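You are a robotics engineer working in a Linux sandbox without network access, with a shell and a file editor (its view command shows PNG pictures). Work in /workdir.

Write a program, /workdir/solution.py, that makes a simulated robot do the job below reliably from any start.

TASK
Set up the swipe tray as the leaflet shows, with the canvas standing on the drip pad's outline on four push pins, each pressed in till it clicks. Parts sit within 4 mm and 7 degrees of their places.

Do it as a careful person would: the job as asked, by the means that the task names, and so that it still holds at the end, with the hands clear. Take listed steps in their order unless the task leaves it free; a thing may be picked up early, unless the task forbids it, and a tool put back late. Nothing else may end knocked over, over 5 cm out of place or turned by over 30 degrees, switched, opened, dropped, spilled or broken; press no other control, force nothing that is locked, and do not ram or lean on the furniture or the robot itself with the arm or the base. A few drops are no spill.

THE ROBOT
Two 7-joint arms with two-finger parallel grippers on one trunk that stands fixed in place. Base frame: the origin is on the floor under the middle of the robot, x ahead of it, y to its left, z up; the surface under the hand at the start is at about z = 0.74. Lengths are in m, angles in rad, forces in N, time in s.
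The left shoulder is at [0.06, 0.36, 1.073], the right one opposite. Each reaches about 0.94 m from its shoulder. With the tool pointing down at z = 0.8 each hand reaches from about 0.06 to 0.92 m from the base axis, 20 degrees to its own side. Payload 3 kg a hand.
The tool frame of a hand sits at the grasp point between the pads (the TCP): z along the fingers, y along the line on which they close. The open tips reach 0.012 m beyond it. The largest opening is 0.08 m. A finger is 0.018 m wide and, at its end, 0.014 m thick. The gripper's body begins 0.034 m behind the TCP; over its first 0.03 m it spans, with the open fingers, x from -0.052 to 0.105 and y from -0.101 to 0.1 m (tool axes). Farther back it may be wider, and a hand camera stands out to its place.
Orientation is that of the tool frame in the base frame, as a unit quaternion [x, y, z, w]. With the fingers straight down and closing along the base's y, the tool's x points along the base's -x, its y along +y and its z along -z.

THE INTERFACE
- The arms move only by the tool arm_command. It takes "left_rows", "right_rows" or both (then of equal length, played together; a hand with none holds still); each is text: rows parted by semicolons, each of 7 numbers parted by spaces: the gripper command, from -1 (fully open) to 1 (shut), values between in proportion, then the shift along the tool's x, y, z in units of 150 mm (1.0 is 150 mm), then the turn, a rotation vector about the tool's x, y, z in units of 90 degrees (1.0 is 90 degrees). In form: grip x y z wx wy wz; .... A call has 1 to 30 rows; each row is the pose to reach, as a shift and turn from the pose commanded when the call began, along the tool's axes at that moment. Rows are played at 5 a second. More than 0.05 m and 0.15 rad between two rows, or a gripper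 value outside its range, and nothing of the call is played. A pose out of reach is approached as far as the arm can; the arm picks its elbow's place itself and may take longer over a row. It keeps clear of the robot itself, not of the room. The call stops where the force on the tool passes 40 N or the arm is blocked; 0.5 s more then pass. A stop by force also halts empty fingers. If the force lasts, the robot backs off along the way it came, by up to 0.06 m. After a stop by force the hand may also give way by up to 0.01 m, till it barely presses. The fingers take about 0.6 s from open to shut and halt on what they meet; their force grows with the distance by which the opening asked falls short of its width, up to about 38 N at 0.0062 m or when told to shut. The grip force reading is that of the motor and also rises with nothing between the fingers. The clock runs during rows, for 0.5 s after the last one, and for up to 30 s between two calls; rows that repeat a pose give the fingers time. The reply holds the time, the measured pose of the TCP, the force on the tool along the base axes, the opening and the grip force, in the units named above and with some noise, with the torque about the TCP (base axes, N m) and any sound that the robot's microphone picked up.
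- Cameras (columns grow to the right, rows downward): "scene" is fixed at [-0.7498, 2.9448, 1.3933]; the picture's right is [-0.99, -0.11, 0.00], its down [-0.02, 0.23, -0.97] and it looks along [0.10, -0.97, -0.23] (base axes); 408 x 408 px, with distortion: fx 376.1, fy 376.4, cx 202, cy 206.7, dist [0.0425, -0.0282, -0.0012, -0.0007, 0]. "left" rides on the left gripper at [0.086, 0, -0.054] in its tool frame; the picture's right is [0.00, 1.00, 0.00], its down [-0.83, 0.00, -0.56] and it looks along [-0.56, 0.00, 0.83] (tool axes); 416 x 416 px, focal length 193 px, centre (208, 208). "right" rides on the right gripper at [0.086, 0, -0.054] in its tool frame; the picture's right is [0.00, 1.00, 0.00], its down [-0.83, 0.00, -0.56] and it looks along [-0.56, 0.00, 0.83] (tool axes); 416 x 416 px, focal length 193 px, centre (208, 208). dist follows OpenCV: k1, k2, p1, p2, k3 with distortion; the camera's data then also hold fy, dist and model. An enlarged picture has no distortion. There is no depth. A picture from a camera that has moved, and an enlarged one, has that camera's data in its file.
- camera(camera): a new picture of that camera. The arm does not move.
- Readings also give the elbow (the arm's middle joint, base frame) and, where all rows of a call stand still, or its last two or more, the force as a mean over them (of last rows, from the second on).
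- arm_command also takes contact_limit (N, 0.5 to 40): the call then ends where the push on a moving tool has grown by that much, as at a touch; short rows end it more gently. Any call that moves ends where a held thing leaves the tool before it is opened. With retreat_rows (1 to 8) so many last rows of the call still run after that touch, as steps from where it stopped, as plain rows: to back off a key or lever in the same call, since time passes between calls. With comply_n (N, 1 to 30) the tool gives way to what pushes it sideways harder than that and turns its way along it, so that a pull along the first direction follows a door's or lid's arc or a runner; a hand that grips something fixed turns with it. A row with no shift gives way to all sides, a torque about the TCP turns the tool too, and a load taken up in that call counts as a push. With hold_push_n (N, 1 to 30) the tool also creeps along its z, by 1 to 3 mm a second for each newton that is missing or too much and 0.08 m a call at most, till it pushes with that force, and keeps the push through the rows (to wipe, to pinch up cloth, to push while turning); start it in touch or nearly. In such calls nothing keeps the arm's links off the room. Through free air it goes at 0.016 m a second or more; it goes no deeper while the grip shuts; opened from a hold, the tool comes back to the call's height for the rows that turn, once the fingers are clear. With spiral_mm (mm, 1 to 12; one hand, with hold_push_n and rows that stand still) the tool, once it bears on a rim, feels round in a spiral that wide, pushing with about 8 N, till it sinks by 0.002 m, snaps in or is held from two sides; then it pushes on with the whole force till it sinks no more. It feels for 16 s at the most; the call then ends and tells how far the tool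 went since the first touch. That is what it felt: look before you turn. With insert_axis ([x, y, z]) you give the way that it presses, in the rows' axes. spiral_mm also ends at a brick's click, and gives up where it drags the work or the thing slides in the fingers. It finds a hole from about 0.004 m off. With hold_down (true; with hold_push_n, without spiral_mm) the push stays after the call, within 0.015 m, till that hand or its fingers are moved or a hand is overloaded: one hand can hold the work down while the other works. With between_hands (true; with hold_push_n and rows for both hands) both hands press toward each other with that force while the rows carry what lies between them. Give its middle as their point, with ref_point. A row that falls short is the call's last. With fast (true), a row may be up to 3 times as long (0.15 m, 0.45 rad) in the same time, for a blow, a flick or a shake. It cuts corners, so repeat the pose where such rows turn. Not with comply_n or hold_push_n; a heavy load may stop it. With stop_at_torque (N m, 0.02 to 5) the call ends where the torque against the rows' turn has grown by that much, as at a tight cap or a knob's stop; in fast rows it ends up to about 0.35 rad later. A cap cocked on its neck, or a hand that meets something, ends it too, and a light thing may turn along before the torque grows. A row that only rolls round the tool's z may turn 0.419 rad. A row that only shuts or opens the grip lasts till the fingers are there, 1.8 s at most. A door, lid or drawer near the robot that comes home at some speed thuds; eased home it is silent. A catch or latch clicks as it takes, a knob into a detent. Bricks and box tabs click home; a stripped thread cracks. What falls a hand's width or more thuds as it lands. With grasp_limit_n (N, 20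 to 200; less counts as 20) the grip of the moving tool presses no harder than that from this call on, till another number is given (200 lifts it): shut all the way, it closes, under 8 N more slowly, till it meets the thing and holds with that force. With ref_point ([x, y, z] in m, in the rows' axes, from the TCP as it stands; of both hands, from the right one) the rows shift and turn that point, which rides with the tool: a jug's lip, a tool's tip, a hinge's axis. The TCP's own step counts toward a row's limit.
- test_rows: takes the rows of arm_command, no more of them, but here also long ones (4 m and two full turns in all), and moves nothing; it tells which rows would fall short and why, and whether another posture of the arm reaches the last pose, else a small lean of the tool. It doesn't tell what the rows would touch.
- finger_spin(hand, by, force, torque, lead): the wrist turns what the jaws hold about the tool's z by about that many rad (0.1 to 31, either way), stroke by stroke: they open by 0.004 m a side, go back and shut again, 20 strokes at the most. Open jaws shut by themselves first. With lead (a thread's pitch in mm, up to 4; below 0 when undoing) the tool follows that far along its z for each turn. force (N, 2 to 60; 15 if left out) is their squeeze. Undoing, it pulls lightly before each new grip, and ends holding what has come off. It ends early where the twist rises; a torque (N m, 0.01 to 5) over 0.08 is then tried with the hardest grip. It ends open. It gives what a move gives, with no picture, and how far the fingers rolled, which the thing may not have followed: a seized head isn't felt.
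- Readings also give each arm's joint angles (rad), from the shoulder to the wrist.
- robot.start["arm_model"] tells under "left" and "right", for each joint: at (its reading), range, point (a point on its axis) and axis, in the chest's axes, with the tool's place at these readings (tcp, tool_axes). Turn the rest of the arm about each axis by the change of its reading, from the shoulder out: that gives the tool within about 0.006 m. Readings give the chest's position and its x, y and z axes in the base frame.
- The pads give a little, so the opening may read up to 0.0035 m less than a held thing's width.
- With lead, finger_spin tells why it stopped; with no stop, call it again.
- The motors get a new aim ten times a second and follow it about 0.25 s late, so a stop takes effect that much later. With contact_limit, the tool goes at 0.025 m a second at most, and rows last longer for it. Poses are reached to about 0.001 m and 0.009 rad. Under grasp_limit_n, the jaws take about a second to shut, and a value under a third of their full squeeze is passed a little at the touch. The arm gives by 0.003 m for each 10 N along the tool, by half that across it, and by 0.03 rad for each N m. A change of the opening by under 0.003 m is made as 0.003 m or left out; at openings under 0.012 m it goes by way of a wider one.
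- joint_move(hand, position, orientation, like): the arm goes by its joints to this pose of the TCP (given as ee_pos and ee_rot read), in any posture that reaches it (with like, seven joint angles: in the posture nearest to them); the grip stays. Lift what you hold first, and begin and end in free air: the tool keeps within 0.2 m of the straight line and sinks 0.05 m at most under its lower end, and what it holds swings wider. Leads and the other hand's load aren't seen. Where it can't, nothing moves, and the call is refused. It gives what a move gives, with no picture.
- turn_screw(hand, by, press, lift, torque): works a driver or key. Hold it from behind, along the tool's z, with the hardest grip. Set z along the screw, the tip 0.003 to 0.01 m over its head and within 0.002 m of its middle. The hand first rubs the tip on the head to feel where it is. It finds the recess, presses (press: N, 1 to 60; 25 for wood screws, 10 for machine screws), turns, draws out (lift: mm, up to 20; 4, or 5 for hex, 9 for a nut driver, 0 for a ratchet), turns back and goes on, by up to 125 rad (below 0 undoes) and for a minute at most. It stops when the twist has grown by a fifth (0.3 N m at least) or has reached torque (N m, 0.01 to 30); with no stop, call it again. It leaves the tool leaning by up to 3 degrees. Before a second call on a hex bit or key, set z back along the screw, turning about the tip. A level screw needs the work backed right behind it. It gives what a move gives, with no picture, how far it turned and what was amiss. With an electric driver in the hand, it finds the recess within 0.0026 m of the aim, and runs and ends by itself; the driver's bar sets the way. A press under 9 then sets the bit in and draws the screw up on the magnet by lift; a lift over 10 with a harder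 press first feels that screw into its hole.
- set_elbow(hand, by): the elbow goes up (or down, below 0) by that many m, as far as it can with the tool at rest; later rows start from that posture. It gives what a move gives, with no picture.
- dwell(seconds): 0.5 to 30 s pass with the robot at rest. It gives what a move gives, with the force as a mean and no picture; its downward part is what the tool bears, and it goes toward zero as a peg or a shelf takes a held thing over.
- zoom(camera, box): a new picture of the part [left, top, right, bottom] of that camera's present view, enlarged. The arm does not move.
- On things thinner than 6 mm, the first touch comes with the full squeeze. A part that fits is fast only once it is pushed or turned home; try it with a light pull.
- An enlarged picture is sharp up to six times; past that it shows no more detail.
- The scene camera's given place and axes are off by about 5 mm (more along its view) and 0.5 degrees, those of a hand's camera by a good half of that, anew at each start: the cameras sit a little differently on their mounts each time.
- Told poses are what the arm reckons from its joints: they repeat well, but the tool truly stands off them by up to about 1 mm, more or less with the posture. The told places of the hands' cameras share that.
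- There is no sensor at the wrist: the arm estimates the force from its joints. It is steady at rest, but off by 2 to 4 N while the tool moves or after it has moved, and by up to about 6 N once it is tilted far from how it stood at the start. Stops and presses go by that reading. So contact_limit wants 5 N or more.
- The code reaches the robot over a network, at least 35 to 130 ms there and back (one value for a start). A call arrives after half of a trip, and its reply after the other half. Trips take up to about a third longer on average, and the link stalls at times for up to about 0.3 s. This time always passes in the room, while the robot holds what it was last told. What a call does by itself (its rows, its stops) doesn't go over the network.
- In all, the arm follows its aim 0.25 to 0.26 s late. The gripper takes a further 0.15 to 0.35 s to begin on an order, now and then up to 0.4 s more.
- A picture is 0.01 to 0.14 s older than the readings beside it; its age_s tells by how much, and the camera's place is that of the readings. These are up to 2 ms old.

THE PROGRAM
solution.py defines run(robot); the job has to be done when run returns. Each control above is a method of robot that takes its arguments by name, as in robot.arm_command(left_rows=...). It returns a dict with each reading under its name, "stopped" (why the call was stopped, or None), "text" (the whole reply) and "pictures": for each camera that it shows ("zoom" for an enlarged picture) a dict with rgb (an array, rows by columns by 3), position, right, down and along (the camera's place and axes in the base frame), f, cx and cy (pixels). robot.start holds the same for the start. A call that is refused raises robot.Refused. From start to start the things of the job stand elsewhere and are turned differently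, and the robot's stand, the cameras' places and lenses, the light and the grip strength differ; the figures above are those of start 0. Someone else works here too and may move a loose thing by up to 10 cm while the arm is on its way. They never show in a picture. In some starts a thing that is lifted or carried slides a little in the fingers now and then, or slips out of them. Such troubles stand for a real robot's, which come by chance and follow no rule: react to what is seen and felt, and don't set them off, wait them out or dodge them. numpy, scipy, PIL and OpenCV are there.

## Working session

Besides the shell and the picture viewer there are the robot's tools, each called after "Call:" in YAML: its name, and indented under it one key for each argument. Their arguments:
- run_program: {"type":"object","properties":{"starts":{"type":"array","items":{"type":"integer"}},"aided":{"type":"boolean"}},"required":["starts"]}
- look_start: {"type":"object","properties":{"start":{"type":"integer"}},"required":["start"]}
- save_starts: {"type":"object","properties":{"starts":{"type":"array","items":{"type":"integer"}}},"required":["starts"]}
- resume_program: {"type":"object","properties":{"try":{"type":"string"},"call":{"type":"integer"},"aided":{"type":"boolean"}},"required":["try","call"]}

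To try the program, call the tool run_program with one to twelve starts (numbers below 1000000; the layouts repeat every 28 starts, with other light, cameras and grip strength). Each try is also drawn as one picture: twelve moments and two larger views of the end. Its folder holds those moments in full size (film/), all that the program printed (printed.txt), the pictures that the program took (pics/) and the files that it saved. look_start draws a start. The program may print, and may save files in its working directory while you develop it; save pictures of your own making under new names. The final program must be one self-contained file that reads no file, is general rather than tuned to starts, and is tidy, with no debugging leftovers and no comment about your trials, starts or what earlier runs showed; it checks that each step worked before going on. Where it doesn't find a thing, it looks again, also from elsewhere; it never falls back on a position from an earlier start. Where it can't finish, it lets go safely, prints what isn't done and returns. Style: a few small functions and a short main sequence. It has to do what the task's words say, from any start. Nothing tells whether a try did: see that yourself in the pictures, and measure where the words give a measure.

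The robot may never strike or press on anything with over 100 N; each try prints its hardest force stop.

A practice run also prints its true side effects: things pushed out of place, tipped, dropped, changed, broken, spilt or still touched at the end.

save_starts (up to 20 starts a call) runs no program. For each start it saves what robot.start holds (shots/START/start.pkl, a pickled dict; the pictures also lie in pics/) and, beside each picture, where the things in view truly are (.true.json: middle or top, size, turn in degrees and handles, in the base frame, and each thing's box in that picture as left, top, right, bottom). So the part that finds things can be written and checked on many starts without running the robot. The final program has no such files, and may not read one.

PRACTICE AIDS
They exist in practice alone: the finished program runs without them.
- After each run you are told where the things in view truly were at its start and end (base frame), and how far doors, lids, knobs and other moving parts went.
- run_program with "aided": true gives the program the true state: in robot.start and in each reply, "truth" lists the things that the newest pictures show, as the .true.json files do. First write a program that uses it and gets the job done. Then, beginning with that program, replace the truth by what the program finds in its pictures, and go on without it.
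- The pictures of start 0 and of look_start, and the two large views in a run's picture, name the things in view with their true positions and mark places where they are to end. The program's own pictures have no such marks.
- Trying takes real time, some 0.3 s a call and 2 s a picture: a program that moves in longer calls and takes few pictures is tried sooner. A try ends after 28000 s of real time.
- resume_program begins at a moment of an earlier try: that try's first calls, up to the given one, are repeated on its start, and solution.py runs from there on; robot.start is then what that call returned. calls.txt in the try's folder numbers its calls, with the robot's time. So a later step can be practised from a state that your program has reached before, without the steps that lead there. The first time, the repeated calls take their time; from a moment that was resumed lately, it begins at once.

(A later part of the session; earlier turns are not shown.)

```bash
cd /workdir; cat dev/p3_sight.py dev/p4_arm.py
```

```text
# ---------------------------------------------------------------- pictures

class View:
    """A picture with its camera, and a mask of what the hand leaves free."""

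    def __init__(self, picture, mount):
        self.rgb = np.asarray(picture["rgb"], np.float32)
        axes = np.column_stack([picture[name] for name in ("right", "down", "along")])
        self.told = pose(picture["position"], Rotation.from_matrix(axes).as_matrix())
        self.frame = self.told @ mount
        self.focal = picture["f"]
        self.centre = np.array([picture["cx"], picture["cy"]]) - 0.5
        self.free = np.ones(self.rgb.shape[:2], np.uint8)
        self.blurred = {}

    @property
    def eye(self):
        return self.frame[:3, 3]

    def pixels(self, points):
        local = (np.asarray(points) - self.eye) @ self.frame[:3, :3]
        return self.centre + self.focal * local[..., :2] / np.maximum(local[..., 2:], 0.002)

    def hide(self, points):
        """Mask the convex outline of these points."""
        cv2.fillConvexPoly(self.free, cv2.convexHull(np.round(self.pixels(points)).astype(np.int32)), 0)
        self.blurred = {}

    def hide_hand(self, tool, opening):
        fingers, body = hand_blocks(opening)
        for block in fingers + body[:1]:
            self.hide(apply(tool, block.surface(1)))

    def colours(self, points, blur=0):
        """The colours seen at points in the room; NaN where they are hidden or outside."""
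        blur = round(2 * blur) / 2
        if blur not in self.blurred:
            image = cv2.GaussianBlur(self.rgb, (0, 0), blur) if blur else self.rgb
            self.blurred[blur] = np.where(self.free[..., None], image, np.float32(np.nan))
        flat = self.pixels(points).reshape(-1, 2).astype(np.float32)
        padded = np.resize(flat, (len(flat) // 2048 + 1, 2048, 2))
        found = cv2.remap(self.blurred[blur], padded, None, cv2.INTER_LINEAR, borderValue=(np.nan,) * 4)
        return found.reshape(-1, 3)[:len(flat)].reshape(np.shape(points))


def share(first, second, floor=25):
    return (first - second) / (first + second + floor)


def green(rgb):
    r, g, b = np.moveaxis(rgb, -1, 0)
    return np.clip(5 * np.minimum(share(g, r) - 0.03, 1.5 * share(g, b)), 0, 1)


def red(rgb):
    r, g, b = np.moveaxis(rgb, -1, 0)
    return np.clip(6 * (share(r, g) - 0.2), 0, 1) * np.clip(3 - 8 * share(g, b), 0, 1)


def purple(rgb):
    r, g, b = np.moveaxis(rgb, -1, 0)
    return np.clip(10 * np.minimum(share(b, g), 2 * share(r, g)), 0, 1)


def wooden(rgb):
    return 6 * share(rgb[..., 0], rgb[..., 2])


def dark(rgb):
    return -np.log(rgb.mean(-1) + 10)


def edge_of(feature):
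    """A cue: the feature is stronger inside an edge than outside."""
    return lambda inner, middle, outer: feature(inner) - feature(outer)


def line_of(feature, sign=1):
    """A cue: the feature is stronger (or weaker) on a line than on both its sides."""
    return lambda inner, middle, outer: np.minimum(sign * (feature(middle) - feature(inner)),
                                                   sign * (feature(middle) - feature(outer)))


def any_edge(inner, middle, outer):
    return 4 * np.linalg.norm(share(inner, outer), axis=-1)


class Model:
    """What a thing looks like: solids whose outline shows by a cue, and marks that show by their own."""

    def __init__(self, solids, cue=None, marks=()):
        self.solids, self.cue, self.marks = solids, cue, marks
        self.skin, coarse = (skin_of(solids, step) for step in (0.002, 0.005))
        self.hull = coarse[spatial.ConvexHull(coarse).vertices]
        self.radius = np.linalg.norm(self.hull, axis=1).max()

    def outline(self, eye):
        """The points of the silhouette with their outward normals, and those of the creases within it."""
        points, tangents = joined(*[solid.curves(eye) for solid in self.solids])
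        rays = unit(points - eye)
        normals = unit(np.cross(tangents, rays))
        depths = 2 * self.radius * np.linspace(-1, 1, 41) ** 3
        along = points[:, None] + depths[:, None] * rays[:, None]
        outer, inner = (np.any([solid.holds(along + side * normals[:, None]) for solid in self.solids], 0)
                        for side in (0.0003, -0.0003))
        border = outer.any(1) != inner.any(1)
        crease = ~border & ~(outer & inner)[:, depths < -0.0005].any(1)
        normals = np.where(inner.any(1)[:, None], normals, -normals)
        return (points[border], normals[border]), (points[crease], normals[crease])

    def edges(self, frame, view, fine=False):
        """For each cue the points to look at, their normals across the line of sight, and its width."""
        eye = apply(inverse(frame), view.eye)
        found = []
        if self.cue:
            border, creases = self.outline(eye)
            found = [(*joined(border, creases), any_edge, 0) if fine else (*border, self.cue, 0)]
        for (points, tangents), cue, width in self.marks if eye[2] > 0 or not self.cue else ():
            found.append((points, unit(np.cross(tangents, points - eye)), cue, width))
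        return [(apply(frame, points), normals @ frame[:3, :3].T, cue, width)
                for points, normals, cue, width in found if len(points)]


def trace(view, points, normals, cue, width, reach):
    """How far along each normal the cue is strongest, and how strong it is there (NaN where hidden)."""
    pixel = np.linalg.norm(points.mean(0) - view.eye) / view.focal
    step = max(reach / 16, pixel / 4)
    gap = int(np.ceil(max(width, 1.3 * pixel, reach / 8) / step))
    count = max(int(reach / step), 3)
    offsets = step * np.arange(-count - gap, count + gap + 1)
    colours = view.colours(points[:, None] + offsets[:, None] * normals[:, None])
    colours = ndimage.convolve1d(colours, np.ones(gap | 1) / (gap | 1), axis=1, mode="nearest")
    response = cue(colours[:, :-2 * gap], colours[:, gap:-gap], colours[:, 2 * gap:])
    hidden = np.isnan(response[:, count - 1:count + 2]).any(1)
    response, offsets = np.nan_to_num(response), offsets[gap:-gap]
    best = (response / (response.max(1, keepdims=True) + 0.3) * (1 - 0.4 * (offsets / reach) ** 2)).argmax(1)
    strength = response[np.arange(len(best)), best]
    near = np.abs(np.arange(len(offsets)) - best[:, None]) <= gap
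    weights = near * np.maximum(response - 0.6 * strength[:, None], 0) + 1e-9
    return weights @ offsets / weights.sum(1), np.where(hidden, np.nan, strength)


def observe(model, frame, view, reach):
    """The model's edges in a view: points, normals, how far off they show and how clearly."""
    found = []
    for points, normals, cue, width in model.edges(frame, view, fine=reach < 0.0012):
        offsets, strength = trace(view, points, normals, cue, width, reach)
        seen = ~np.isnan(strength)
        found.append((points[seen], normals[seen], offsets[seen], np.clip(5 * strength[seen] - 0.25, 0, 1)))
    return joined(*found)


def levers(points, normals, frame):
    """How far points move along their normals for a small twist of a frame that carries them."""
    return np.c_[normals @ frame[:3, :3], np.cross(points - frame[:3, 3], normals) @ frame[:3, :3]]


def robust_solve(rows, offsets, weights, scale, stiffness):
    change = np.zeros(rows.shape[1])
    for spread in scale * np.array([2, 1, 0.7, 0.5, 0.4]):
        trust = weights / (1 + ((offsets - rows @ change) / spread) ** 2) ** 2
        change = np.linalg.solve(rows.T @ (rows * trust[:, None]) + np.diag(stiffness), rows.T @ (trust * offsets))
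    return change


FREE = np.array([1, 1, 1, 1e-4, 1e-4, 1e-4]) * 0.02
ROUND = FREE + [0, 0, 0, 0, 0, 1e6]
LEVEL = FREE + [0, 0, 0, 1e6, 1e6, 0]
FLAT = LEVEL + [0, 0, 1e6, 0, 0, 0]
COARSE, FINE = (4, 3, 2, 1.5), (1.1, 1, 0.7)


def fit(model, frame, views, reaches, stiffness=FREE):
    """Move a model onto its edges in the views; gives its frame and the share of its edges that agree.

    Each view may slip a little against the others, as the arm's told poses do."""
    slips = np.zeros((len(views), 3))
    for reach in mm(*reaches):
        found = []
        for own, slip, view in zip(np.eye(len(views)), slips, views):
            points, normals, offsets, weights = observe(model, shifted(frame, slip), view, reach)
            found.append((np.c_[levers(points, normals, frame), np.kron(own, normals)], offsets, weights))
        rows, offsets, weights = joined(*found)
        change = robust_solve(rows, offsets, weights, reach / 2, np.r_[stiffness, np.full(slips.size, 10)])
        frame, slips = frame @ twist(change[:6]), slips + change[6:].reshape(-1, 3)
    agree = weights * np.exp(-((offsets - rows @ change) / (0.4 * reach)) ** 2)
    return frame, agree.sum() / max(len(agree), 30)


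def scores(model, frame, shifts, views, slack):
    """How well the model's edges show within slack of their places, for each shift of its frame."""
    total, count = 0, 1e-9
    for view in views:
        pixel = np.linalg.norm(frame[:3, 3] - view.eye) / view.focal
        for points, normals, cue, width in model.edges(frame, view, fine=slack < 0.0012):
            pick = slice(None, None, int(len(points) * slack / 0.12) + 1)
            spots, across = points[pick] + shifts[:, None], max(width, slack, pixel) * normals[pick]
            response = cue(*view.colours(np.array([spots - across, spots, spots + across]), 0.4 * slack / pixel))
            total = total + np.nansum(np.sqrt(np.clip(response, 0, 1)), 1)
            count = count + np.sum(np.where(np.isnan(response), 0.3, 1), 1)
    return total / count + np.zeros(len(shifts))


def search(model, frames, shifts, views, slack):
    """Each frame at its best shift, the best of them first."""
    tables = [scores(model, frame, shifts, views, slack) for frame in frames]
    order = np.argsort([-table.max() for table in tables])
    return [shifted(frames[k], shifts[tables[k].argmax()]) for k in order]


def cube(step, count, depth=None):
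    """Shifts on a lattice of step mm, count steps to each side."""
    depth = count if depth is None else depth
    return grid(*[np.arange(-n, n + 1) * step / 1000 for n in (count, count, depth)])


def polish(model, frame, views, stiffness):
    """A fine fit that also tries the near neighbours of a frame, since edges that lie close are easily mistaken."""
    best = fit(model, frame, views, FINE, stiffness)
    leans = [twist(np.r_[0, 0, 0, axis * 0.002 / model.radius]) for axis in (0 * Z, X, -X, Y, -Y)]
    for _ in range(3):
        starts = search(model, [best[0] @ lean for lean in leans], cube(1.2, 3), views, 0.001)[:3]
        rival = max((fit(model, start, views, FINE, stiffness) for start in starts), key=lambda found: found[1])
        if rival[1] < best[1] + 0.01:
            break
        best = rival
    return best


def locate(model, frames, shifts, views, stiffness):
    """The best fit from these frames and shifts, and its agreement."""
    starts = search(model, frames, shifts, views, 0.003)[:6]
    fits = sorted((fit(model, start, views, COARSE + FINE, stiffness) for start in starts), key=lambda found: -found[1])
    return max((polish(model, frame, views, stiffness) for frame, _ in fits[:2]), key=lambda found: found[1])
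# ---------------------------------------------------------------- the arms

class Chain:
    """The kinematics of one arm, for many postures at once."""

    def __init__(self, model, chest):
        self.zero = np.array(model["at"])
        self.low, self.high = np.array(model["range"]).T
        self.low[3] = 0.55
        self.points = np.array(model["point"]) + chest
        self.axes = unit(model["axis"])
        axes = Rotation.from_matrix(np.array(model["tool_axes"]).T).as_matrix()
        self.tool = pose(np.array(model["tcp"]) + chest, axes)

    def forward(self, postures):
        """The tool's poses, and a point on each joint's axis with that axis."""
        frame = np.tile(np.eye(4), (len(postures), 1, 1))
        points, axes = [], []
        for point, axis, by in zip(self.points, self.axes, (postures - self.zero).T):
            points.append(frame[:, :3, :3] @ point + frame[:, :3, 3])
            axes.append(frame[:, :3, :3] @ axis)
            cross = np.cross(np.eye(3), axis)
            joint = np.tile(np.eye(4), (len(postures), 1, 1))
            joint[:, :3, :3] += np.sin(by)[:, None, None] * cross + (1 - np.cos(by))[:, None, None] * (cross @ cross)
            joint[:, :3, 3] = point - joint[:, :3, :3] @ point
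            frame = frame @ joint
        return frame @ self.tool, np.stack(points, 1), np.stack(axes, 1)

    def solve(self, goals, seeds, steps=40):
        """Postures for the goal poses, found from the seeds, and whether each reaches its goal."""
        postures = np.array(seeds, float)
        middle, half = (self.low + self.high) / 2, (self.high - self.low) / 2
        for left in range(steps, -1, -1):
            tools, points, axes = self.forward(postures)
            spin = Rotation.from_matrix(goals[..., :3, :3] @ tools[:, :3, :3].transpose(0, 2, 1)).as_rotvec()
            error = np.concatenate([goals[..., :3, 3] - tools[:, :3, 3], 0.3 * spin], 1)
            if not left:
                return postures, np.linalg.norm(error, axis=1) < 0.001
            jacobian = np.concatenate([np.cross(axes, tools[:, None, :3, 3] - points), 0.3 * axes], 2)
            ease = -0.25 * ((postures - middle) / half) ** 7 * (left > 3)
            error -= np.einsum("nji,nj->ni", jacobian, ease)
            weights = np.linalg.solve(jacobian.transpose(0, 2, 1) @ jacobian + 2e-4 * np.eye(6), error[..., None])
            change = (jacobian @ weights)[..., 0] + ease
            change /= np.maximum(1, np.abs(change).max(1, keepdims=True) / 0.35)
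            postures = np.clip(postures + change, self.low + 0.08, self.high - 0.08)


class Arm:
    """One arm with its gripper and camera, moved in base coordinates."""

    def __init__(self, robot, side):
        self.robot, self.side = robot, side
        self.chain = Chain(robot.start["arm_model"][side], np.array(robot.start["chest position"]))
        self.mount = np.eye(4)
        self.opening = 0.08
        self.held = self.hold = None
        self.read(robot.start)
        self.camera = inverse(self.tool) @ View(robot.start["pictures"][side], self.mount).told

    def read(self, reply):
        self.reply = reply
        axes = Rotation.from_quat(reply[self.side + "_ee_rot"]).as_matrix()
        self.tool = pose(reply[self.side + "_ee_pos"], axes)
        self.width = reply[self.side + "_grip_width"]
        self.force = np.array(reply[self.side + "_wrist_force"])
        self.posture = np.array(reply[self.side + "_joint angles"])
        return reply["stopped"]

    def rows(self, poses, openings=None):
        openings = [self.opening] * len(poses) if openings is None else openings
        scale = np.repeat([0.15, np.pi / 2], 3)
        rows = [[1 - opening / 0.04, *(untwist(inverse(self.tool) @ frame) / scale)]
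                for frame, opening in zip(poses, openings)]
        return "; ".join(" ".join(f"{value:.5f}" for value in row) for row in rows)

    def play(self, poses, openings=None, **options):
        """Run through the poses; tells why the arm was stopped, if it was."""
        openings = [self.opening] * len(poses) if openings is None else openings
        for first in range(0, len(poses), 30):
            part = slice(first, first + 30)
            rows = self.rows(poses[part], openings[part])
            self.opening = openings[part][-1]
            stopped = self.read(self.robot.arm_command(**{self.side + "_rows": rows}, **options))
            if stopped:
                return stopped
        return None

    def move(self, goal, step=0.04, **options):
        return self.play(between(self.tool, goal, step), **options)

    def grip(self, opening, **options):
        self.play([self.tool], [opening], **options)
        return self.width

    def swing(self, goal, posture):
        quaternion = Rotation.from_matrix(goal[:3, :3]).as_quat()
        return self.read(self.robot.joint_move(hand=self.side, position=goal[:3, 3].tolist(),
                                               orientation=quaternion.tolist(), like=posture.tolist()))

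    def view(self, picture):
        view = View(picture, self.mount)
        view.hide_hand(self.tool, self.width)
        return view

    def look(self):
        return self.view(self.robot.camera(camera=self.side)["pictures"][self.side])

    def zoom(self, point, radius):
        """An enlarged picture of a ball round a point."""
        local = apply(inverse(self.tool @ self.camera @ self.mount), point)
        depth = max(local[2], 0.02)
        half = int(np.clip(193 * radius * np.linalg.norm(local) / depth ** 2, 35, 208))
        u, v = np.clip(208 + 193 * local[:2] / depth, half, 416 - half).astype(int).tolist()
        reply = self.robot.zoom(camera=self.side, box=[u - half, v - half, u + half, v + half])
        return self.view(reply["pictures"]["zoom"])

    def aimed(self, point, distance, yaw, lean):
        """The tool's pose that sees a point clear of the fingers, the line of sight leaning by lean."""
        axes = turn(Z, yaw) @ turn(Y, 17 - lean) @ DOWN
        sight = turn(Z, yaw) @ turn(Y, -lean) @ -Z
        return pose(point - distance * sight - axes @ self.camera[:3, 3], axes)



    def postures(self, goals, ground):
        """The easiest posture for each goal and its cost, which is endless where there is none."""
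        seeds = np.array([self.posture] + [[0, 0, 0, 2, 0, 1, roll] for roll in (-2.6, -0.8, 1)])
        found, reached = self.chain.solve(np.repeat(goals, len(seeds), 0), np.tile(seeds, (len(goals), 1)))
        strain = (2 * found - self.chain.low - self.chain.high) / (self.chain.high - self.chain.low)
        costs = 2 * (strain ** 12).sum(1) + 0.3 * (found[:, [2, 4]] ** 2).sum(1) ** 0.5
        costs += 0.1 * np.linalg.norm(found - self.posture, axis=1)
        costs = np.where(reached & ground.clears(self.links(found), 8, 0.008), costs, np.inf).reshape(len(goals), -1)
        return found.reshape(len(goals), -1, 7)[np.arange(len(goals)), costs.argmin(1)], costs.min(1)

    def links(self, postures):
        """Points round the forearm and the wrist."""
        joints = self.chain.forward(postures)[1]
        centres = np.linspace(joints[:, 3], joints[:, 4], 6, axis=1)
        ball = 0.07 * unit(grid(*[(-1, 0, 1)] * 3))
        return (centres[:, :, None] + ball).reshape(len(postures), -1, 3)

    def travel(self, goal, posture, ground):
        """Go to the goal over the top of all things: up, across by the joints, and down."""
        load = apply(self.hold, self.held.model.hull) if self.held else np.zeros((0, 3))
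        points = np.concatenate([*hand_points(round(self.width, 2)), load])
        for level in min(goal[2, 3], self.tool[2, 3]) + mm(0, 40, 80, 130, 190, 260):
            ends = np.array([shifted(end, max(level - end[2, 3], 0) * Z) for end in (self.tool, goal)])
            postures, reached = self.chain.solve(ends, [self.posture, posture])
            way = np.linspace(*postures, 40)
            swept = np.concatenate([carried(self.chain.forward(way)[0], points), self.links(way)], 1)
            if reached.all() and ground.clears(swept, 16, 0.016).all():
                break
        else:
            raise Trouble(f"the {self.side} arm finds no free way")
        self.reach(ends[0])
        try:
            self.swing(ends[1], postures[1])
        except self.robot.Refused:
            print('refused')
        self.reach(goal)

    def reach(self, goal, **options):
        """Move straight to the goal, which has to be reached."""
        def missed(metres, radians):
            off = untwist(inverse(self.tool) @ goal)
            return np.linalg.norm(off[:3]) > metres or np.linalg.norm(off[3:]) > radians
        if missed(0.002, 0.015) and (self.move(goal, **options) or missed(0.005, 0.04)):
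            raise Trouble(f"the {self.side} hand was held up: {self.reply['stopped']}")
```

```bash
cd /workdir; cat dev/p4b_ground.py dev/p5_things.py dev/p7_handle.py
```

```text
# ---------------------------------------------------------------- room to move

@functools.cache
def hand_points(opening):
    fingers, body = hand_blocks(opening)
    return skin_of(fingers, 0.004), skin_of(body, 0.01)


def carried(frames, points):
    return points @ frames[:, :3, :3].transpose(0, 2, 1) + frames[:, None, :3, 3]


class Ground:
    """A map of the height of all things, in cells of 1 mm, widened by several margins."""
    CORNER, SIZE = np.array([0.1, -0.9]), np.array([1100, 1800])
    MARGINS = ((2, 4), (4, 8), (8, 16))

    def __init__(self, things, table):
        heights = np.full(self.SIZE, table, np.float32)
        for thing in things:
            points = apply(thing.frame, thing.model.skin).astype(np.float32)
            np.maximum.at(heights, self.cells(points), points[:, 2])
        self.layers = {}
        for margin in range(1, 17):
            shape = cv2.MORPH_RECT if margin % 2 else cv2.MORPH_CROSS
            heights = cv2.dilate(heights, cv2.getStructuringElement(shape, (3, 3)))
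            if margin in (2, 4, 8, 16):
                self.layers[margin] = heights

    def cells(self, points):
        cells = np.clip(((points[..., :2] - self.CORNER) * 1000).astype(int), 0, self.SIZE - 1)
        return cells[..., 0], cells[..., 1]

    def clears(self, points, margin, above):
        return (points[..., 2] > self.layers[margin][self.cells(points)] + above).all(-1)

    def room(self, tools, width):
        """For each pose of a hand round a thing that wide: the margin (mm) left to its fingers, 0 if none."""
        room = np.zeros(len(tools), int)
        trying = np.arange(len(tools))
        for near, far in self.MARGINS:
            fingers, body = hand_points(opening_for(width, near))
            trying = trying[self.clears(carried(tools[trying], fingers), near, 0.0015)]
            trying = trying[self.clears(carried(tools[trying], body), far, far / 1000)]
            room[trying] = near
        return room


def opening_for(width, margin):
    return min(width + (2 * margin + 5) / 1000, 0.08)
# ---------------------------------------------------------------- the things of the job
# The board's frame has its origin in the middle of the pad's outline, with the wells toward +x.

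TABLE, BOARD_TOP, TRAY_FLOOR = mm(-12.8, -3.8, -0.8)
WELLS = {colour: (143.5, 150 - 60 * k) for k, colour in enumerate(("white", "copper", "teal", "navy", "umber", "yellow"))}
SOCKETS = [(168, y) for y in (234, 281, 328, 375)]
HOLES = [(x, y) for x in (-86.5, 86.5) for y in (-61, 61)]

OUTLINE = (rectangle((-81.1, 81.1), (-107.1, 107.1), 0), line_of(dark), 0.0022)
PAD = Model([Block((-90, 90), (-130, 130), (-1, 0))], marks=[OUTLINE])

BOARD = Model([Block((-107, 223), (-410, 410), (-12.8, -3.8)), Block((-97, 183), (-190, 190), (-3.8, 0)),
               *[Block((x - 2, x + 2), (-190, 190), (0, 12)) for x in (-95, 181)],
               *[Block((-97, 183), (y - 2, y + 2), (0, 12)) for y in (-188, 188)],
               Block((-40, 40), (152.5, 163.5), (0, 22)), Lathe((0, 10), (45, 10), at=(0, -158)),
               Block((181, 197), (-292, -238), (-3.8, 12)), Lathe((-3.8, 10), (41, 10), at=(188, -361)),
               *[Lathe((0, 24.3), (14, 24.3), at=well) for well in WELLS.values()],
               *[Lathe((-3.8, 12.7), (9, 12.7), at=socket) for socket in SOCKETS]], marks=[OUTLINE])
LEAFLET = Model([Ridge((-96, 96), (-210, 210), (0, 265))])


class Part(Model):
    """A model of something to be handled, with the ways it rests and the ways to grip it."""

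    def __init__(self, solids, cue, marks=(), *, tilts, grasps, width, round=True, squeeze=200):
        super().__init__(solids, cue, marks)
        self.attitudes = np.array([pose(axes=turn(Z, yaw) @ turn(Y, tilt)) for tilt in tilts
                                   for yaw in (range(0, 360, 20) if tilt % 180 or not round else [0])])
        self.spins = np.array([pose(axes=turn(Z, spin)) for spin in range(0, 360, 15 if round else 180)])
        self.grasps, self.effort = map(np.array, zip(*grasps))
        self.width, self.round, self.squeeze = width / 1000, round, squeeze
        self.stiffness = ROUND if round else FREE


class Thing:
    """Something on the table, by its model and its frame."""

    def __init__(self, name, model, frame):
        self.name, self.model, self.frame = name, model, frame

    @property
    def place(self):
        return self.frame[:3, 3]

    @property
    def tilt(self):
        return angle(self.frame[:3, 2], Z)


def grasps_at(point, pitches, backs, yaw=0, effort=0):
    """Tool poses that close on a point of a part, pitched about the closing line and drawn back by some mm."""
    return [(pose(mm(*point), turn(Z, yaw) @ turn(Y, pitch) @ DOWN) @ pose(mm(0, 0, -back)), effort + 0.05 * back)
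            for pitch in pitches for back in backs]


PIN_HEAD = ((-11.5, 12.35), (-9.65, 12.35), (-6, 6), (3.5, 6), (7.4, 11.05), (10.35, 11.05), (11.5, 0.2))
PIN = Part([Lathe(*PIN_HEAD), Lathe((-21.5, 0.1), (-18, 1.1), (-11, 1.1))], edge_of(green), tilts=(0, 40, 94, 180), width=25,
           grasps=grasps_at((0, 0, 8.9), range(-130, 131, 5), (0, 6.5))
           + grasps_at((0, 0, -10.5), range(90, 271, 10), (4,), effort=0.5))
POT = Part([Lathe((-22.5, 17.7), (18, 23.2), (18.1, 25), (22.4, 25), (22.5, 22.2))], any_edge, tilts=(0, 80, 180), width=50,
           grasps=grasps_at((0, 0, 20), range(-170, 181, 10), (0, 5)), squeeze=20)
CARD = Part([Block((-0.8, 0.8), (-35, 35), (-37.3, 23)), Block((-3.5, 3.5), (-34.3, 34.3), (22.5, 37.6))], edge_of(red),
            tilts=(0, 88), width=8, round=False, grasps=grasps_at((0, 0, 30), range(-30, 31, 10), (0,), yaw=90))
STYLUS = Part([Lathe((-65, 1), (-50, 4.35), (47.7, 4.35), (54.2, 1.4), (57, 1.4), (58, 3), (61, 4), (64, 2.6), (65, 0.2))],
              edge_of(purple), tilts=(0, 90), width=9, grasps=grasps_at((0, 0, 38), range(-90, 91, 10), (0, 8)))

STRETCHER = [*[Block((-101.5, 101.5), ys, (-8.5, 8.5)) for ys in ((-76, -50), (50, 76))],
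             *[Block(xs, (-76, 76), (-8.5, 8.5)) for xs in ((-101.5, -75.5), (75.5, 101.5))],
             Block((-101, 101), (-75.5, 75.5), (-8.4, -6.5))]
BORDER = (rectangle((-96.5, 96.5), (-71, 71), 8.5), edge_of(wooden), 0)
RINGS = (joined(*[ring(0.005, 0.0085, 12, mm(*hole)) for hole in HOLES]), line_of(dark), 0.001)
BAR_GRASPS = [grasp for point, yaw in (((0, 63, 0), 0), ((88.5, 0, 0), 90)) for flip in (0, 180)
              for grasp in grasps_at(point, (-15, 0, 15), (8,), yaw + flip, yaw / 200)]
CANVAS = Part(STRETCHER, any_edge, [BORDER, RINGS], tilts=(0,), width=26, round=False, grasps=BAR_GRASPS)


def fingertips():
    """The edges of the two open finger pads that the hand's own camera sees."""
    edges = [((8.8, 41.5, 10.25), (8.8, 47.5, 10.25), Z), ((8.8, 49.4, -3), (8.8, 49.4, 8), Y),
             ((-8.8, 41.5, -4.8), (-8.8, 46.5, -4.8), -Z), ((-8.8, 40.1, -3.5), (-8.8, 40.1, 0.5), -Y)]
    points, tangents = [], []
    for (start, end, out), mirror in itertools.product(edges, ([1, 1, 1], [1, -1, 1])):
        points.append(np.linspace(mm(*start), mm(*end), 6) * mirror)
        tangents.append(np.tile(np.cross(out * mirror, X), (6, 1)))
    return Model([Block((-9, 9), (-50, 50), (-5, 10))], marks=[((np.concatenate(points), np.concatenate(tangents)), edge_of(dark), 0)])


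FINGERTIPS = fingertips()


def calibrate(pad, views, tool, fingers):
    """The true place of a camera on its mount and the pad's frame, from views of the pad and of the fingers."""
    mount = np.eye(4)
    for reach in mm(12, 8, 5, 3, 2, 1.5):
        rows, offsets, weights = [], [], []
        for view in views + [fingers]:
            view.frame = view.told @ mount
            model, frame = (FINGERTIPS, tool) if view is fingers else (PAD, pad)
            points, normals, off, clear = observe(model, frame, view, min(reach, 0.008) if view is fingers else reach)
            gain = 20 if view is fingers else 1
            rows.append(np.c_[-levers(points, normals, view.frame), levers(points, normals, pad) * (view is not fingers)])
            offsets.append(off)
            weights.append(clear * gain ** 2)
        rows, offsets, weights = map(np.concatenate, (rows, offsets, weights))
        change = robust_solve(rows, offsets, weights, max(reach, 0.003), np.r_[FREE, LEVEL])
        mount, pad = mount @ twist(change[:6]), pad @ twist(change[6:])
    return mount, pad, np.sqrt(np.average((offsets - rows @ change) ** 2, weights=weights))


# ---------------------------------------------------------------- looking closely

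HOVER = 0.05 * Z


def squared(frame, across):
    """A round part's frame, spun so that its y axis lies as near as it can to across."""
    x = np.cross(across, frame[:3, 2])
    return pose(frame[:3, 3], np.column_stack([unit(x), np.cross(frame[:3, 2], unit(x)), frame[:3, 2]]))


def close_views(arm, ground, point, radius):
    """Two enlarged pictures of a place from different sides."""
    options = np.array([(distance + radius, yaw, lean) for distance in (0.14, 0.22)
                        for yaw in range(-150, 181, 30) for lean in (15, 28, 40)])
    goals = np.array([arm.aimed(point, *option) for option in options])
    eyes = (goals @ arm.camera)[:, :3, 3]
    free = ground.clears(carried(goals, np.concatenate(hand_points(0.08))), 16, 0.02)
    free &= ground.clears(np.linspace(point, eyes, 40, axis=1)[:, 8:], 2, 0)
    postures, costs = arm.postures(goals, ground)
    costs = np.where(free, costs + 8 * options[:, 0] + np.abs(options[:, 2] - 28) / 40, np.inf)
    sights = unit(eyes - point)
    pairs = costs[:, None] + costs + 40 * np.maximum(sights @ sights.T - 0.75, 0)
    if not np.isfinite(pairs.min()):
        raise Trouble("there is no place to look from")
    views = []
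    for k in np.unravel_index(pairs.argmin(), pairs.shape):
        arm.travel(goals[k], postures[k], ground)
        views.append(arm.zoom(point, radius))
    return views


def inspect(scene, arm, thing):
    """Measure a part, and its near neighbours, from close by."""
    views = close_views(arm, scene.ground(), thing.place, thing.model.radius + 0.035)
    for other in scene.parts:
        if other is thing or np.linalg.norm(other.place - thing.place) < 0.05 and other.model.radius < 0.04:
            model = other.model
            frames = [other.frame] + [shifted(attitude, other.place) for attitude in model.attitudes if model.round]
            frame, agreement = locate(model, frames, cube(3, 3, 1), views, model.stiffness)
            note('inspect', other.name, frame, agreement, views=views, model=model)
            if agreement > 0.4:
                level = np.cross(Z, frame[:3, 2]) if angle(frame[:3, 2], Z) % 175 > 5 else Y
                other.frame = squared(frame, level) if model.round else frame
            elif other is thing:
                raise Trouble(f"the {thing.name} is not where it was")


def confirm(arm, thing):
    """Make sure by one picture that a part has not been moved."""
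    view = arm.zoom(thing.place, thing.model.radius + 0.01)
    frame, agreement = fit(thing.model, thing.frame, [view], (2, 1.5) + FINE, FLAT)
    note('confirm', thing.name, frame, agreement, frame[:3, 3] - thing.place, views=[view], model=thing.model)
    if agreement < 0.35 or np.linalg.norm(frame[:3, 3] - thing.place) > 0.003:
        raise Trouble(f"the {thing.name} has been moved")


# ---------------------------------------------------------------- picking and placing

def appraise(arm, ground, tools, width, limit=120):
    """The cost of each tool pose round a part (endless where it won't do), its posture and its fingers' margin."""
    shape, tools = tools.shape[:-2], tools.reshape(-1, 4, 4)
    tilts, rolls = np.degrees(np.arccos(np.clip(-tools[:, 2, 2], -1, 1))), np.abs(tools[:, 2, 1])
    room, postures = np.zeros(len(tools), int), np.zeros((len(tools), 7))
    upright = (tilts < 72) & (rolls < 0.3)
    room[upright] = ground.room(tools[upright], width)
    costs = np.where(room > 0, (tilts / 40) ** 2 + 3 * rolls + 3 / np.maximum(room, 1), np.inf)
    free = np.isfinite(costs)
    if free.any():
        postures[free], strain = arm.postures(tools[free], ground)
        costs[free] += strain
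    return costs.reshape(shape), postures.reshape(*shape, 7), room.reshape(shape)


def plan(scene, arm, thing, goals, effort=0):
    """The cheapest grasp that also lets the part be set at one of the goals: its cost, pose, posture and margin."""
    model, ground = thing.model, scene.ground()
    tools = thing.frame @ model.spins[:, None] @ model.grasps
    wanted = np.isfinite(model.effort + effort) & (-(goals[:, None] @ model.grasps)[..., 2, 2].min(0) > 0.3)
    costs, postures, room = appraise(arm, ground, tools[:, wanted], model.width)
    usable = np.isfinite(costs).any(0)
    if not usable.any():
        return np.inf, None, None, None
    costs = costs + (model.effort + effort)[wanted]
    costs[:, usable] += appraise(arm, ground, goals[:, None] @ model.grasps[wanted][usable], model.width)[0].min(0)
    best = np.unravel_index(costs.argmin(), costs.shape)
    return costs[best], tools[:, wanted][best], postures[best], room[best]


def pick(scene, arm, thing, tool, posture, room):
    arm.travel(shifted(tool, HOVER), posture, scene.ground())
    arm.grip(opening_for(thing.model.width, room))
    confirm(arm, thing)
    arm.reach(tool, contact_limit=10)
    arm.grip(0, grasp_limit_n=thing.model.squeeze)
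    note('gripped', thing.name, inverse(arm.tool) @ thing.frame, arm.width, room)
    if not thing.model.width - 0.007 < arm.width < thing.model.width + 0.003:
        raise Trouble(f"the fingers missed the {thing.name}")
    arm.held, arm.hold = thing, inverse(arm.tool) @ thing.frame
    if thing.model.round:
        arm.hold = squared(arm.hold, Y)
    arm.reach(shifted(tool, HOVER))
    weigh_up(arm)


def weigh_up(arm):
    """Measure how the part lies in the fingers."""
    thing, model = arm.held, arm.held.model
    if arm.width < model.width - 0.007:
        arm.held = None
        raise Trouble(f"the {thing.name} has slipped out")
    frame = arm.tool @ arm.hold
    view = arm.zoom(frame[:3, 3], model.radius + 0.008)
    view.hide_hand(arm.tool, arm.width)
    frame, agreement = locate(model, [frame], cube(3, 1), [view], model.stiffness)
    note('in hand', thing.name, inverse(arm.tool) @ frame, agreement, untwist(inverse(arm.hold) @ inverse(arm.tool) @ frame), views=[view], model=model, frame=frame)
    arm.hold = inverse(arm.tool) @ frame


def carry(scene, arm, goals):
    """Bring the held part over the handiest of the goals; gives that goal and the fingers' margin there."""
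    ground = scene.ground()
    tools = goals @ inverse(arm.hold)
    costs, postures, room = appraise(arm, ground, tools, arm.held.model.width)
    if not np.isfinite(costs.min()):
        raise Trouble(f"the {arm.held.name} cannot be set down as it is held")
    best = costs.argmin()
    arm.travel(shifted(tools[best], HOVER), postures[best], ground)
    weigh_up(arm)
    return goals[best], room[best]


def release(arm, room):
    thing = arm.held
    thing.frame, arm.held = arm.tool @ arm.hold, None
    arm.grip(opening_for(thing.model.width, room))
    arm.reach(shifted(arm.tool, HOVER))


def resting(model, spots, tilt):
    """Frames for a part at rest on these spots with that tilt, in every direction."""
    attitudes = [pose(axes=turn(Z, yaw) @ turn(Y, tilt) @ turn(Z, spin))
                 for yaw in range(0, 360, 30) for spin in ((0, 180) if tilt else (0,))]
    height = -apply(attitudes[0], model.skin)[:, 2].min()
    return np.array([shifted(attitude, spot + height * Z) for spot in spots for attitude in attitudes])
```

```bash
cd /workdir; for f in dbg stub t1 t2 vw lay layouts; do echo "#### $f"; cat dev/$f.py; done; ls; ls runs | tail -20; ls shots | head -40 | tr '\n' ' '
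```

```text
#### dbg


# ---- debugging aids
import pickle, time
np.set_printoptions(precision=4, suppress=True, linewidth=200)
LOG = open('log.txt', 'w')
STORE = []
CALLS = [0]
def note(*args, views=(), model=None, frame=None):
    out = []
    for a in args:
        if isinstance(a, np.ndarray) and a.shape == (4, 4):
            if frame is None: frame = a
            out.append('[%.1f %.1f %.1f | tilt %.1f dir %.1f yaw %.1f]' % (*(a[:3, 3] * 1000), angle(a[:3, 2], Z), np.degrees(np.arctan2(a[1, 2], a[0, 2])), heading(a)))
        elif isinstance(a, np.ndarray): out.append(str(np.round(a * 1000, 1).tolist()))
        elif isinstance(a, float): out.append('%.4g' % a)
        else: out.append(str(a))
    tag = ''
    if views:
        tag = '#%d' % len(STORE)
        name = [k for k, v in globals().items() if v is model]
        STORE.append(dict(args=out, frame=frame, model=name[0] if name else None, views=[dict(vars(v), rgb=v.rgb.astype(np.uint8), blurred={}) for v in views]))
        pickle.dump(STORE[-1], open('v%03d.pkl' % (len(STORE) - 1), 'wb')); STORE[-1] = None
    print('c%d' % CALLS[0], *out, tag, file=LOG, flush=True)
class Counted:
    def __init__(self, robot): self.robot = robot; self.start = robot.start; self.Refused = robot.Refused
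    def __getattr__(self, name):
        def call(**k):
            CALLS[0] += 1
            r = getattr(self.robot, name)(**k)
            extra = [l for l in r['text'].split('\n') if l and 'cx and cy' not in l and not l.startswith(('left', 'right', 'chest', 'time', 'pictures'))]
            if extra: note('   ', name, extra)
            return r
        return call
#### stub

class Scene:
    def __init__(self, robot):
        self.robot=robot
        self.arms=self.left,self.right=Arm(robot,'left'),Arm(robot,'right')
        tr=robot.start['truth']
        tray=np.array([t for t in tr if t['name']=='swipe tray'][0]['centre'])
        self.board=Thing('board',BOARD,pose([tray[0]-0.043,tray[1],0.7528]))
        lf=[t for t in tr if 'leaflet' in t['name']][0]
        self.fixed=[self.board,Thing('l',LEAFLET,pose([*lf['centre'][:2],0.74],turn(Z,lf['yaw']+90))),Thing('m',LEAFLET,pose([tray[0]+0.5,tray[1]+0.52,0.74]))]
        self.parts=[]
        self.from_truth(tr)
    def from_truth(self,tr):
        self.parts=[]
        for t in tr:
            nm=t['name']; c=np.array(t['centre'])
            m=PIN if 'pin' in nm else POT if 'pot' in nm else CARD if 'card' in nm else STYLUS if 'stylus' in nm else CANVAS if 'canvas' in nm else None
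            if m: self.parts.append(Thing(nm,m,pose(c+(0.005*Z*np.cos(np.radians(t['tilt'])) if m is PIN else 0),turn(Z,0 if m.round else t['yaw'])@turn(Y,t['tilt']))))
    def ground(self):
        return Ground(self.fixed+[p for p in self.parts if all(p is not a.held for a in self.arms)],0.74)
    def park(self,A):
        g=pose([0.35,0.52*(1 if A is self.left else -1),1.1],DOWN); G=self.ground()
        A.travel(g,A.postures(g[None],G)[0][0],G)
    def calibrate(self,A):
        P=self.board.place; G=self.ground(); s=1 if A is self.left else -1
        vs=[]
        for yaw,lean,d in ((0,0,0.36),(-70*s,40,0.3),(50*s,35,0.3)):
            g=A.aimed(P,d,yaw,lean); A.travel(g,A.postures(g[None],G)[0][0],G); vs.append(A.zoom(P,0.15))
        g=pose(P+[0,0,0.11],turn(Y,45)@DOWN); A.travel(g,A.postures(g[None],G)[0][0],G)
        f=A.zoom(A.tool[:3,3],0.06); f.free[:]=1
        A.mount,self.board.frame,rms=calibrate(self.board.frame,vs,A.tool,f)
        note('cal',untwist(A.mount),self.board.frame)

def seats(canvas,holes):
    return np.array([canvas.frame@pose(mm(*h,20))@s for h in holes for s in PIN.spins])
#### t1

class Scene:
    def __init__(self, robot):
        self.robot=robot
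        self.arms=self.left,self.right=Arm(robot,'left'),Arm(robot,'right')
        tr=robot.start['truth']
        tray=np.array([t for t in tr if t['name']=='swipe tray'][0]['centre'])
        self.board=Thing('board',BOARD,pose([tray[0]-0.043,tray[1],0.7528]))
        lf=[t for t in tr if 'leaflet' in t['name']][0]
        self.fixed=[self.board,Thing('l',LEAFLET,pose([*lf['centre'][:2],0.74],turn(Z,lf['yaw']+90))),Thing('m',LEAFLET,pose([tray[0]+0.45,tray[1]+0.42,0.74]))]
        self.parts=[]
        self.from_truth(tr)
    def from_truth(self,tr):
        self.parts=[]
        for t in tr:
            nm=t['name']; c=np.array(t['centre'])
            m=PIN if 'pin' in nm else POT if 'pot' in nm else CARD if 'card' in nm else STYLUS if 'stylus' in nm else CANVAS if 'canvas' in nm else None
            if m: self.parts.append(Thing(nm,m,pose(c+(0.005*Z*np.cos(np.radians(t['tilt'])) if m is PIN else 0),turn(Z,0 if m.round else t['yaw'])@turn(Y,t['tilt']))))
    def ground(self):
        return Ground(self.fixed+[p for p in self.parts if all(p is not a.held for a in self.arms)],0.74)
    def park(self,A):
        g=pose([0.35,0.52*(1 if A is self.left else -1),1.1],DOWN); G=self.ground()
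        A.travel(g,A.postures(g[None],G)[0][0],G)
    def calibrate(self,A):
        P=self.board.place; G=self.ground(); s=1 if A is self.left else -1
        vs=[]
        for yaw,lean,d in ((0,0,0.36),(-70*s,40,0.3),(50*s,35,0.3)):
            g=A.aimed(P,d,yaw,lean); A.travel(g,A.postures(g[None],G)[0][0],G); vs.append(A.zoom(P,0.15))
        g=pose(P+[0,0,0.11],turn(Y,45)@DOWN); A.travel(g,A.postures(g[None],G)[0][0],G)
        f=A.zoom(A.tool[:3,3],0.06); f.free[:]=1
        A.mount,self.board.frame,rms=calibrate(self.board.frame,vs,A.tool,f)
        note('cal',untwist(A.mount),self.board.frame)

def seats(canvas,holes):
    return np.array([canvas.frame@pose(mm(*h,20))@s for h in holes for s in PIN.spins])
def insert(scene,arm,canvas,holes):
    goal,room=carry(scene,arm,seats(canvas,holes))
    hole=min(holes,key=lambda h:np.linalg.norm(apply(canvas.frame,mm(*h,20))-goal[:3,3]))
    seat=inverse(canvas.frame)@goal
    v=arm.zoom(goal[:3,3],0.06); v.hide(apply(arm.tool@arm.hold,PIN.hull))
    f,a=fit(CANVAS,canvas.frame,[v],(2,1.5)+FINE,FLAT)
    note('canvas',f,a,(f@seat)[:3,3]-goal[:3,3],views=[v],model=CANVAS)
    goal=f@seat; tool=goal@inverse(arm.hold)
    arm.reach(shifted(tool,0.012*Z))
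    note('above',arm.tool,arm.tool[:3,3]-tool[:3,3],arm.force/1000)
    st=arm.play([arm.tool]*3,hold_push_n=28,spiral_mm=4,insert_axis=(arm.tool[:3,:3].T@-Z).tolist())
    note('pressed',st,arm.tool[:3,3]-tool[:3,3],arm.force/1000)
    release(arm,room); holes.remove(hole)
def run(robot):
    robot=Counted(robot)
    scene=Scene(robot); L=scene.left
    scene.park(scene.right); scene.calibrate(L)
    canvas=[p for p in scene.parts if p.model is CANVAS][0]
    holes=list(HOLES)
    pitch=np.degrees(np.arccos(-PIN.grasps[:,2,2].clip(-1,1)))
    pins=[p for p in scene.parts if p.model is PIN]
    inspect(scene,L,canvas)
    for k,pin in enumerate(pins):
      try:
        for attempt in range(4):
            inspect(scene,L,pin)
            lim=45 if k%2 else 12
            cost,*g=plan(scene,L,pin,seats(canvas,holes),np.where(pitch<lim,pitch/30,np.inf))
            note('plan direct',cost)
            if np.isfinite(cost):
                pick(scene,L,pin,*g); insert(scene,L,canvas,holes); inspect(scene,L,pin); break
            spots=apply(scene.board.frame,mm((20,30,0)))
            goals=resting(PIN,spots,94 if pin.tilt>130 or (k%2 and attempt==0) else 41)
            if k%2 and attempt==0: goals=goals[goals[:,1,2]>0.6]
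            else: goals=goals[goals[:,0,2]*-0.5+goals[:,1,2]>0.2]
            cost,*g=plan(scene,L,pin,goals); note('plan rest',cost,g[0])
            pick(scene,L,pin,*g)
            goal,room=carry(scene,L,goals); note('goal',goal,L.tool)
            L.reach(shifted(goal@inverse(L.hold),0.0005*Z),contact_limit=8)
            note('down',L.tool@L.hold,L.force/1000)
            release(L,room)
      except Trouble as e:
        note('TROUBLE',e); L.held=None; L.grip(0.05); L.move(shifted(L.tool,0.08*Z))
    scene.park(L)
#### t2

def insert(scene,arm,canvas,holes,offs):
    goal,room=carry(scene,arm,seats(canvas,holes))
    hole=min(holes,key=lambda h:np.linalg.norm(apply(canvas.frame,mm(*h,20))-goal[:3,3]))
    seat=inverse(canvas.frame)@goal
    for off in offs:
        v=arm.zoom(goal[:3,3],0.06); v.hide(apply(arm.tool@arm.hold,PIN.hull))
        f,a=fit(CANVAS,canvas.frame,[v],(2,1.5)+FINE,FLAT)
        note('canvas',f,a,(f@seat)[:3,3]-goal[:3,3]); canvas.frame=f
        goal=f@seat; tool=goal@inverse(arm.hold); tool=tool@pose(mm(*off,0))
        arm.move(shifted(tool,0.02*Z)); arm.move(shifted(tool,0.013*Z)); arm.play([shifted(tool,0.012*Z)]*2)
        rel=lambda: (inverse(tool)@arm.tool)[:3,3]
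        F=lambda: tool[:3,:3].T@arm.force/1000
        note('OFF',off,'above',rel(),F())
        st=arm.move(shifted(tool,0.003*Z),step=0.002,contact_limit=10)
        note('   pushed',st,rel(),F())
        if off is offs[-1]: break
        arm.move(shifted(arm.tool,0.012*Z)); arm.move(shifted(tool,0.04*Z))
        weigh_up(arm)
    st=arm.play([arm.tool]*10,hold_push_n=30)
    note('pressed',st,rel(),F())
    release(arm,room); holes.remove(hole)
def run(robot):
    robot=Counted(robot)
    scene=Scene(robot); L=scene.left
    scene.park(scene.right); scene.calibrate(L)
    canvas=[p for p in scene.parts if p.model is CANVAS][0]
    holes=list(HOLES)
    pitch=np.degrees(np.arccos(-PIN.grasps[:,2,2].clip(-1,1)))
    pins=[p for p in scene.parts if p.model is PIN and p.tilt<5]
    inspect(scene,L,canvas)
    for pin,offs in zip(pins,([(0,0),(0.8,0),(-0.8,0),(1.6,0),(-1.6,0),(2.5,0),(0,0.01)],[(0,0),(0,0.8),(0,-0.8),(0,1.6),(0,-1.6),(0,2.5),(0,0.01)])):
        inspect(scene,L,pin)
        cost,*g=plan(scene,L,pin,seats(canvas,holes),np.where(pitch<3,0,np.inf))
        pick(scene,L,pin,*g); insert(scene,L,canvas,holes,offs); inspect(scene,L,pin)
#### vw
import sys,glob,json,pickle,os,time
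for _f in sorted(glob.glob('/workdir/dev/p[0-9]*.py')): exec(compile(open(_f).read(),_f,'exec'))
np.set_printoptions(precision=4,suppress=True,linewidth=200)
def mk(d):
    v=View.__new__(View); v.__dict__.update(d); v.rgb=v.rgb.astype(np.float32); v.blurred={}; v.free=d.get('free',np.ones(v.rgb.shape[:2],np.uint8)); return v
def load(path,mount=np.eye(4)):
    c=json.load(open(path[:-4]+'.json')); c['rgb']=cv2.imread(path)[:,:,::-1].copy(); return View(c,mount)
def rect(v,O,ex,ey,xr,yr,res,grid=0.01):
    xs=np.arange(xr[0],xr[1],res); ys=np.arange(yr[0],yr[1],res)
    P=np.array(O)+xs[None,:,None]*np.array(ex)+ys[:,None,None]*np.array(ey)
    uv=v.pixels(P).astype(np.float32)
    im=cv2.remap(np.ascontiguousarray(v.rgb[:,:,::-1]).astype(np.uint8),uv[...,0],uv[...,1],cv2.INTER_CUBIC)
    if grid:
        o=im.copy()
        for k in range(int(np.ceil(xr[0]/grid)),int(np.floor(xr[1]/grid))+1):
            x=int(round((k*grid-xr[0])/res)); cv2.line(o,(x,0),(x,len(ys)),(0,0,255) if k%5==0 else (255,255,0),1); cv2.putText(im,'%g'%round(k*grid*1000),(x+1,10),0,0.3,(255,0,255))
        for k in range(int(np.ceil(yr[0]/grid)),int(np.floor(yr[1]/grid))+1):
            y=int(round((k*grid-yr[0])/res)); cv2.line(o,(0,y),(len(xs),y),(0,0,255) if k%5==0 else (255,255,0),1); cv2.putText(im,'%g'%round(k*grid*1000),(0,y-1),0,0.3,(255,0,255))
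        im=cv2.addWeighted(im,0.8,o,0.2,0)
    return im
def bgr(v): return np.ascontiguousarray(v.rgb[:,:,::-1]).astype(np.uint8)
def dots(im,uv,col=(0,0,255),k=1):
    for u,v in np.asarray(uv).reshape(-1,2):
        u,v=int(round((u+.5)*k-.5)),int(round((v+.5)*k-.5))
        if 0<=u<im.shape[1] and 0<=v<im.shape[0]: im[v,u]=col
    return im
def sheet(ims,n=4,path='/tmp/a.png',size=None,flip=False):
    ims=[i[::-1,::-1] if flip else i for i in ims]
    if size: ims=[cv2.resize(i,(size,size),interpolation=cv2.INTER_AREA) for i in ims]
    h=max(i.shape[0] for i in ims); w=max(i.shape[1] for i in ims)
    ims=[np.pad(i,((0,h-i.shape[0]),(0,w-i.shape[1]),(0,0))) for i in ims]
    while len(ims)%n: ims.append(ims[0]*0)
    cv2.imwrite(path,np.vstack([np.hstack(ims[i:i+n]) for i in range(0,len(ims),n)]))

def draw(v,model,frame,im=None,col=(0,0,255),k=1):
    im=cv2.resize(bgr(v),None,fx=k,fy=k) if im is None else im
    for i,(p,n,c,w) in enumerate(model.edges(frame,v,True)): dots(im,v.pixels(p),col if i==0 else (255,0,255),k)
    return im
def big(v,m,f,k=2,half=None,fine=True):
    im=cv2.resize(bgr(v),None,fx=k,fy=k,interpolation=cv2.INTER_CUBIC)
    for i,(pp,n,cu,w) in enumerate(m.edges(f,v,fine)):
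        for u in np.clip((v.pixels(pp)+.5)*k-.5,-9999,9999): cv2.circle(im,tuple(np.round(u).astype(int).tolist()),1,(0,0,255) if i==0 else (255,0,255),-1 if k>2 else 1)
    if half:
        c=np.clip((v.pixels(f[:3,3])*k).astype(int),half,int(416*k)-half); im=im[c[1]-half:c[1]+half,c[0]-half:c[0]+half]
    return im
def note(*a,**k): pass
def stored(run,k):
    d=pickle.load(open(glob.glob(f'/workdir/runs/{run}*')[0]+'/v%03d.pkl'%k,'rb')); d['views']=[mk(v) for v in d['views']]; d['model']=globals().get(d['model']); return d
def show(run,ks,n=5,size=380):
    ims=[]
    for k in ks:
        d=stored(run,k)
        for v in d['views']:
            im=(big(v,d['model'],d['frame'],2) if d['model'] else cv2.resize(bgr(v),None,fx=2,fy=2))
            im=im[::-1,::-1].copy(); cv2.putText(im,'%d %s'%(k,d['args'][0]),(8,40),0,1.3,(0,255,255),3); ims.append(im)
    sheet(ims,n,size=size)
#### lay
from dev.vw import *
L=pickle.load(open('dev/layouts.pkl','rb'))
class Rb: pass
def scene(n):
    tr,fr=L[n]
    tray=[t for t in tr if t['name']=='swipe tray'][0]['centre']; lf=([t for t in tr if t['name']=='swipe tray leaflet']+[dict(centre=[tray[0]+0.32,tray[1]-0.02],yaw=-90)])[0]; c=[t for t in tr if 'canvas' in t['name']][0]
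    return [Thing('b',BOARD,pose([tray[0]-0.043,tray[1],0.7528])),Thing('l',LEAFLET,pose([*lf['centre'][:2],0.74],turn(Z,lf['yaw']+90))),Thing('c',CANVAS,pose(c['centre'],turn(Z,c['yaw'])))]+[Thing('p',PIN,f) for f in fr]
def arm(n,side='left'):
    r=Rb(); r.start=pickle.load(open(f'shots/{n}/start.pkl','rb')); return Arm(r,side)
def topview(th,c,half=0.06,k=2):
    n=int(2*half*1000); H=np.full((n,n),0.74)
    for t in th:
        P=apply(t.frame,t.model.skin if t.model.radius>0.05 else skin_of(t.model.solids,0.0005)); i=((P[:,:2]-c[:2]+half)*1000).astype(int); ok=((i>=0)&(i<n)).all(1)
        h=np.full((n,n),0.74); np.maximum.at(h,(i[ok,0],i[ok,1]),P[ok,2])
        if t.model.radius>0.05: h=cv2.morphologyEx(h,cv2.MORPH_CLOSE,np.ones((3,3)))
        H=np.maximum(H,h)
    return cv2.resize(cv2.applyColorMap(np.clip((H[::-1,::-1]-0.74)/0.04*255,0,255).astype(np.uint8),cv2.COLORMAP_TURBO),None,fx=k,fy=k,interpolation=0)
#### layouts
from dev.vw import *
def truth(n):
    seen={}
    for f in sorted(glob.glob(f'shots/{n}/pics/*.true.json')):
        for t in json.load(open(f))['things']: seen[(t['name'],tuple(t['centre']))]=t
    return list(seen.values())
if __name__=='__main__':
  out={}
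  for n in range(28):
    tr=truth(n); v=View(pickle.load(open(f'shots/{n}/start.pkl','rb'))['pictures']['left'],np.eye(4))
    fr=[]
    for t in tr:
        if 'pin' not in t['name']: continue
        c=np.array(t['centre']); best=None
        for h in range(0,360,6) if t['tilt']%180 else [0]:
            A=turn(Z,h)@turn(Y,t['tilt']); f=pose(c+0.005*A[:,2],A)
            s=scores(PIN,f,cube(1,7,0),[v],0.0015).max()
            if best is None or s>best[0]: best=s,f
        fr.append(best[1])
    out[n]=(tr,fr); print(n,[(t['tilt']) for t in tr if 'pin' in t['name']],[t['centre'] for t in tr if 'mailer' in t['name']],end='; ')
  pickle.dump(out,open('/workdir/dev/layouts.pkl','wb'))
__pycache__
dev
pics
runs
shots
solution.py
start0
003_start1
004_start0
005_start0
006_start0
007_start0
008_start0
008_start5
009_start0
010_start13
011_start13
012_start2
012_start7
013_start2
014_start13
0 1 10 11 12 13 14 15 16 17 18 19 2 20 21 22 23 24 25 26 27 3 4 5 6 7 8 9 
```

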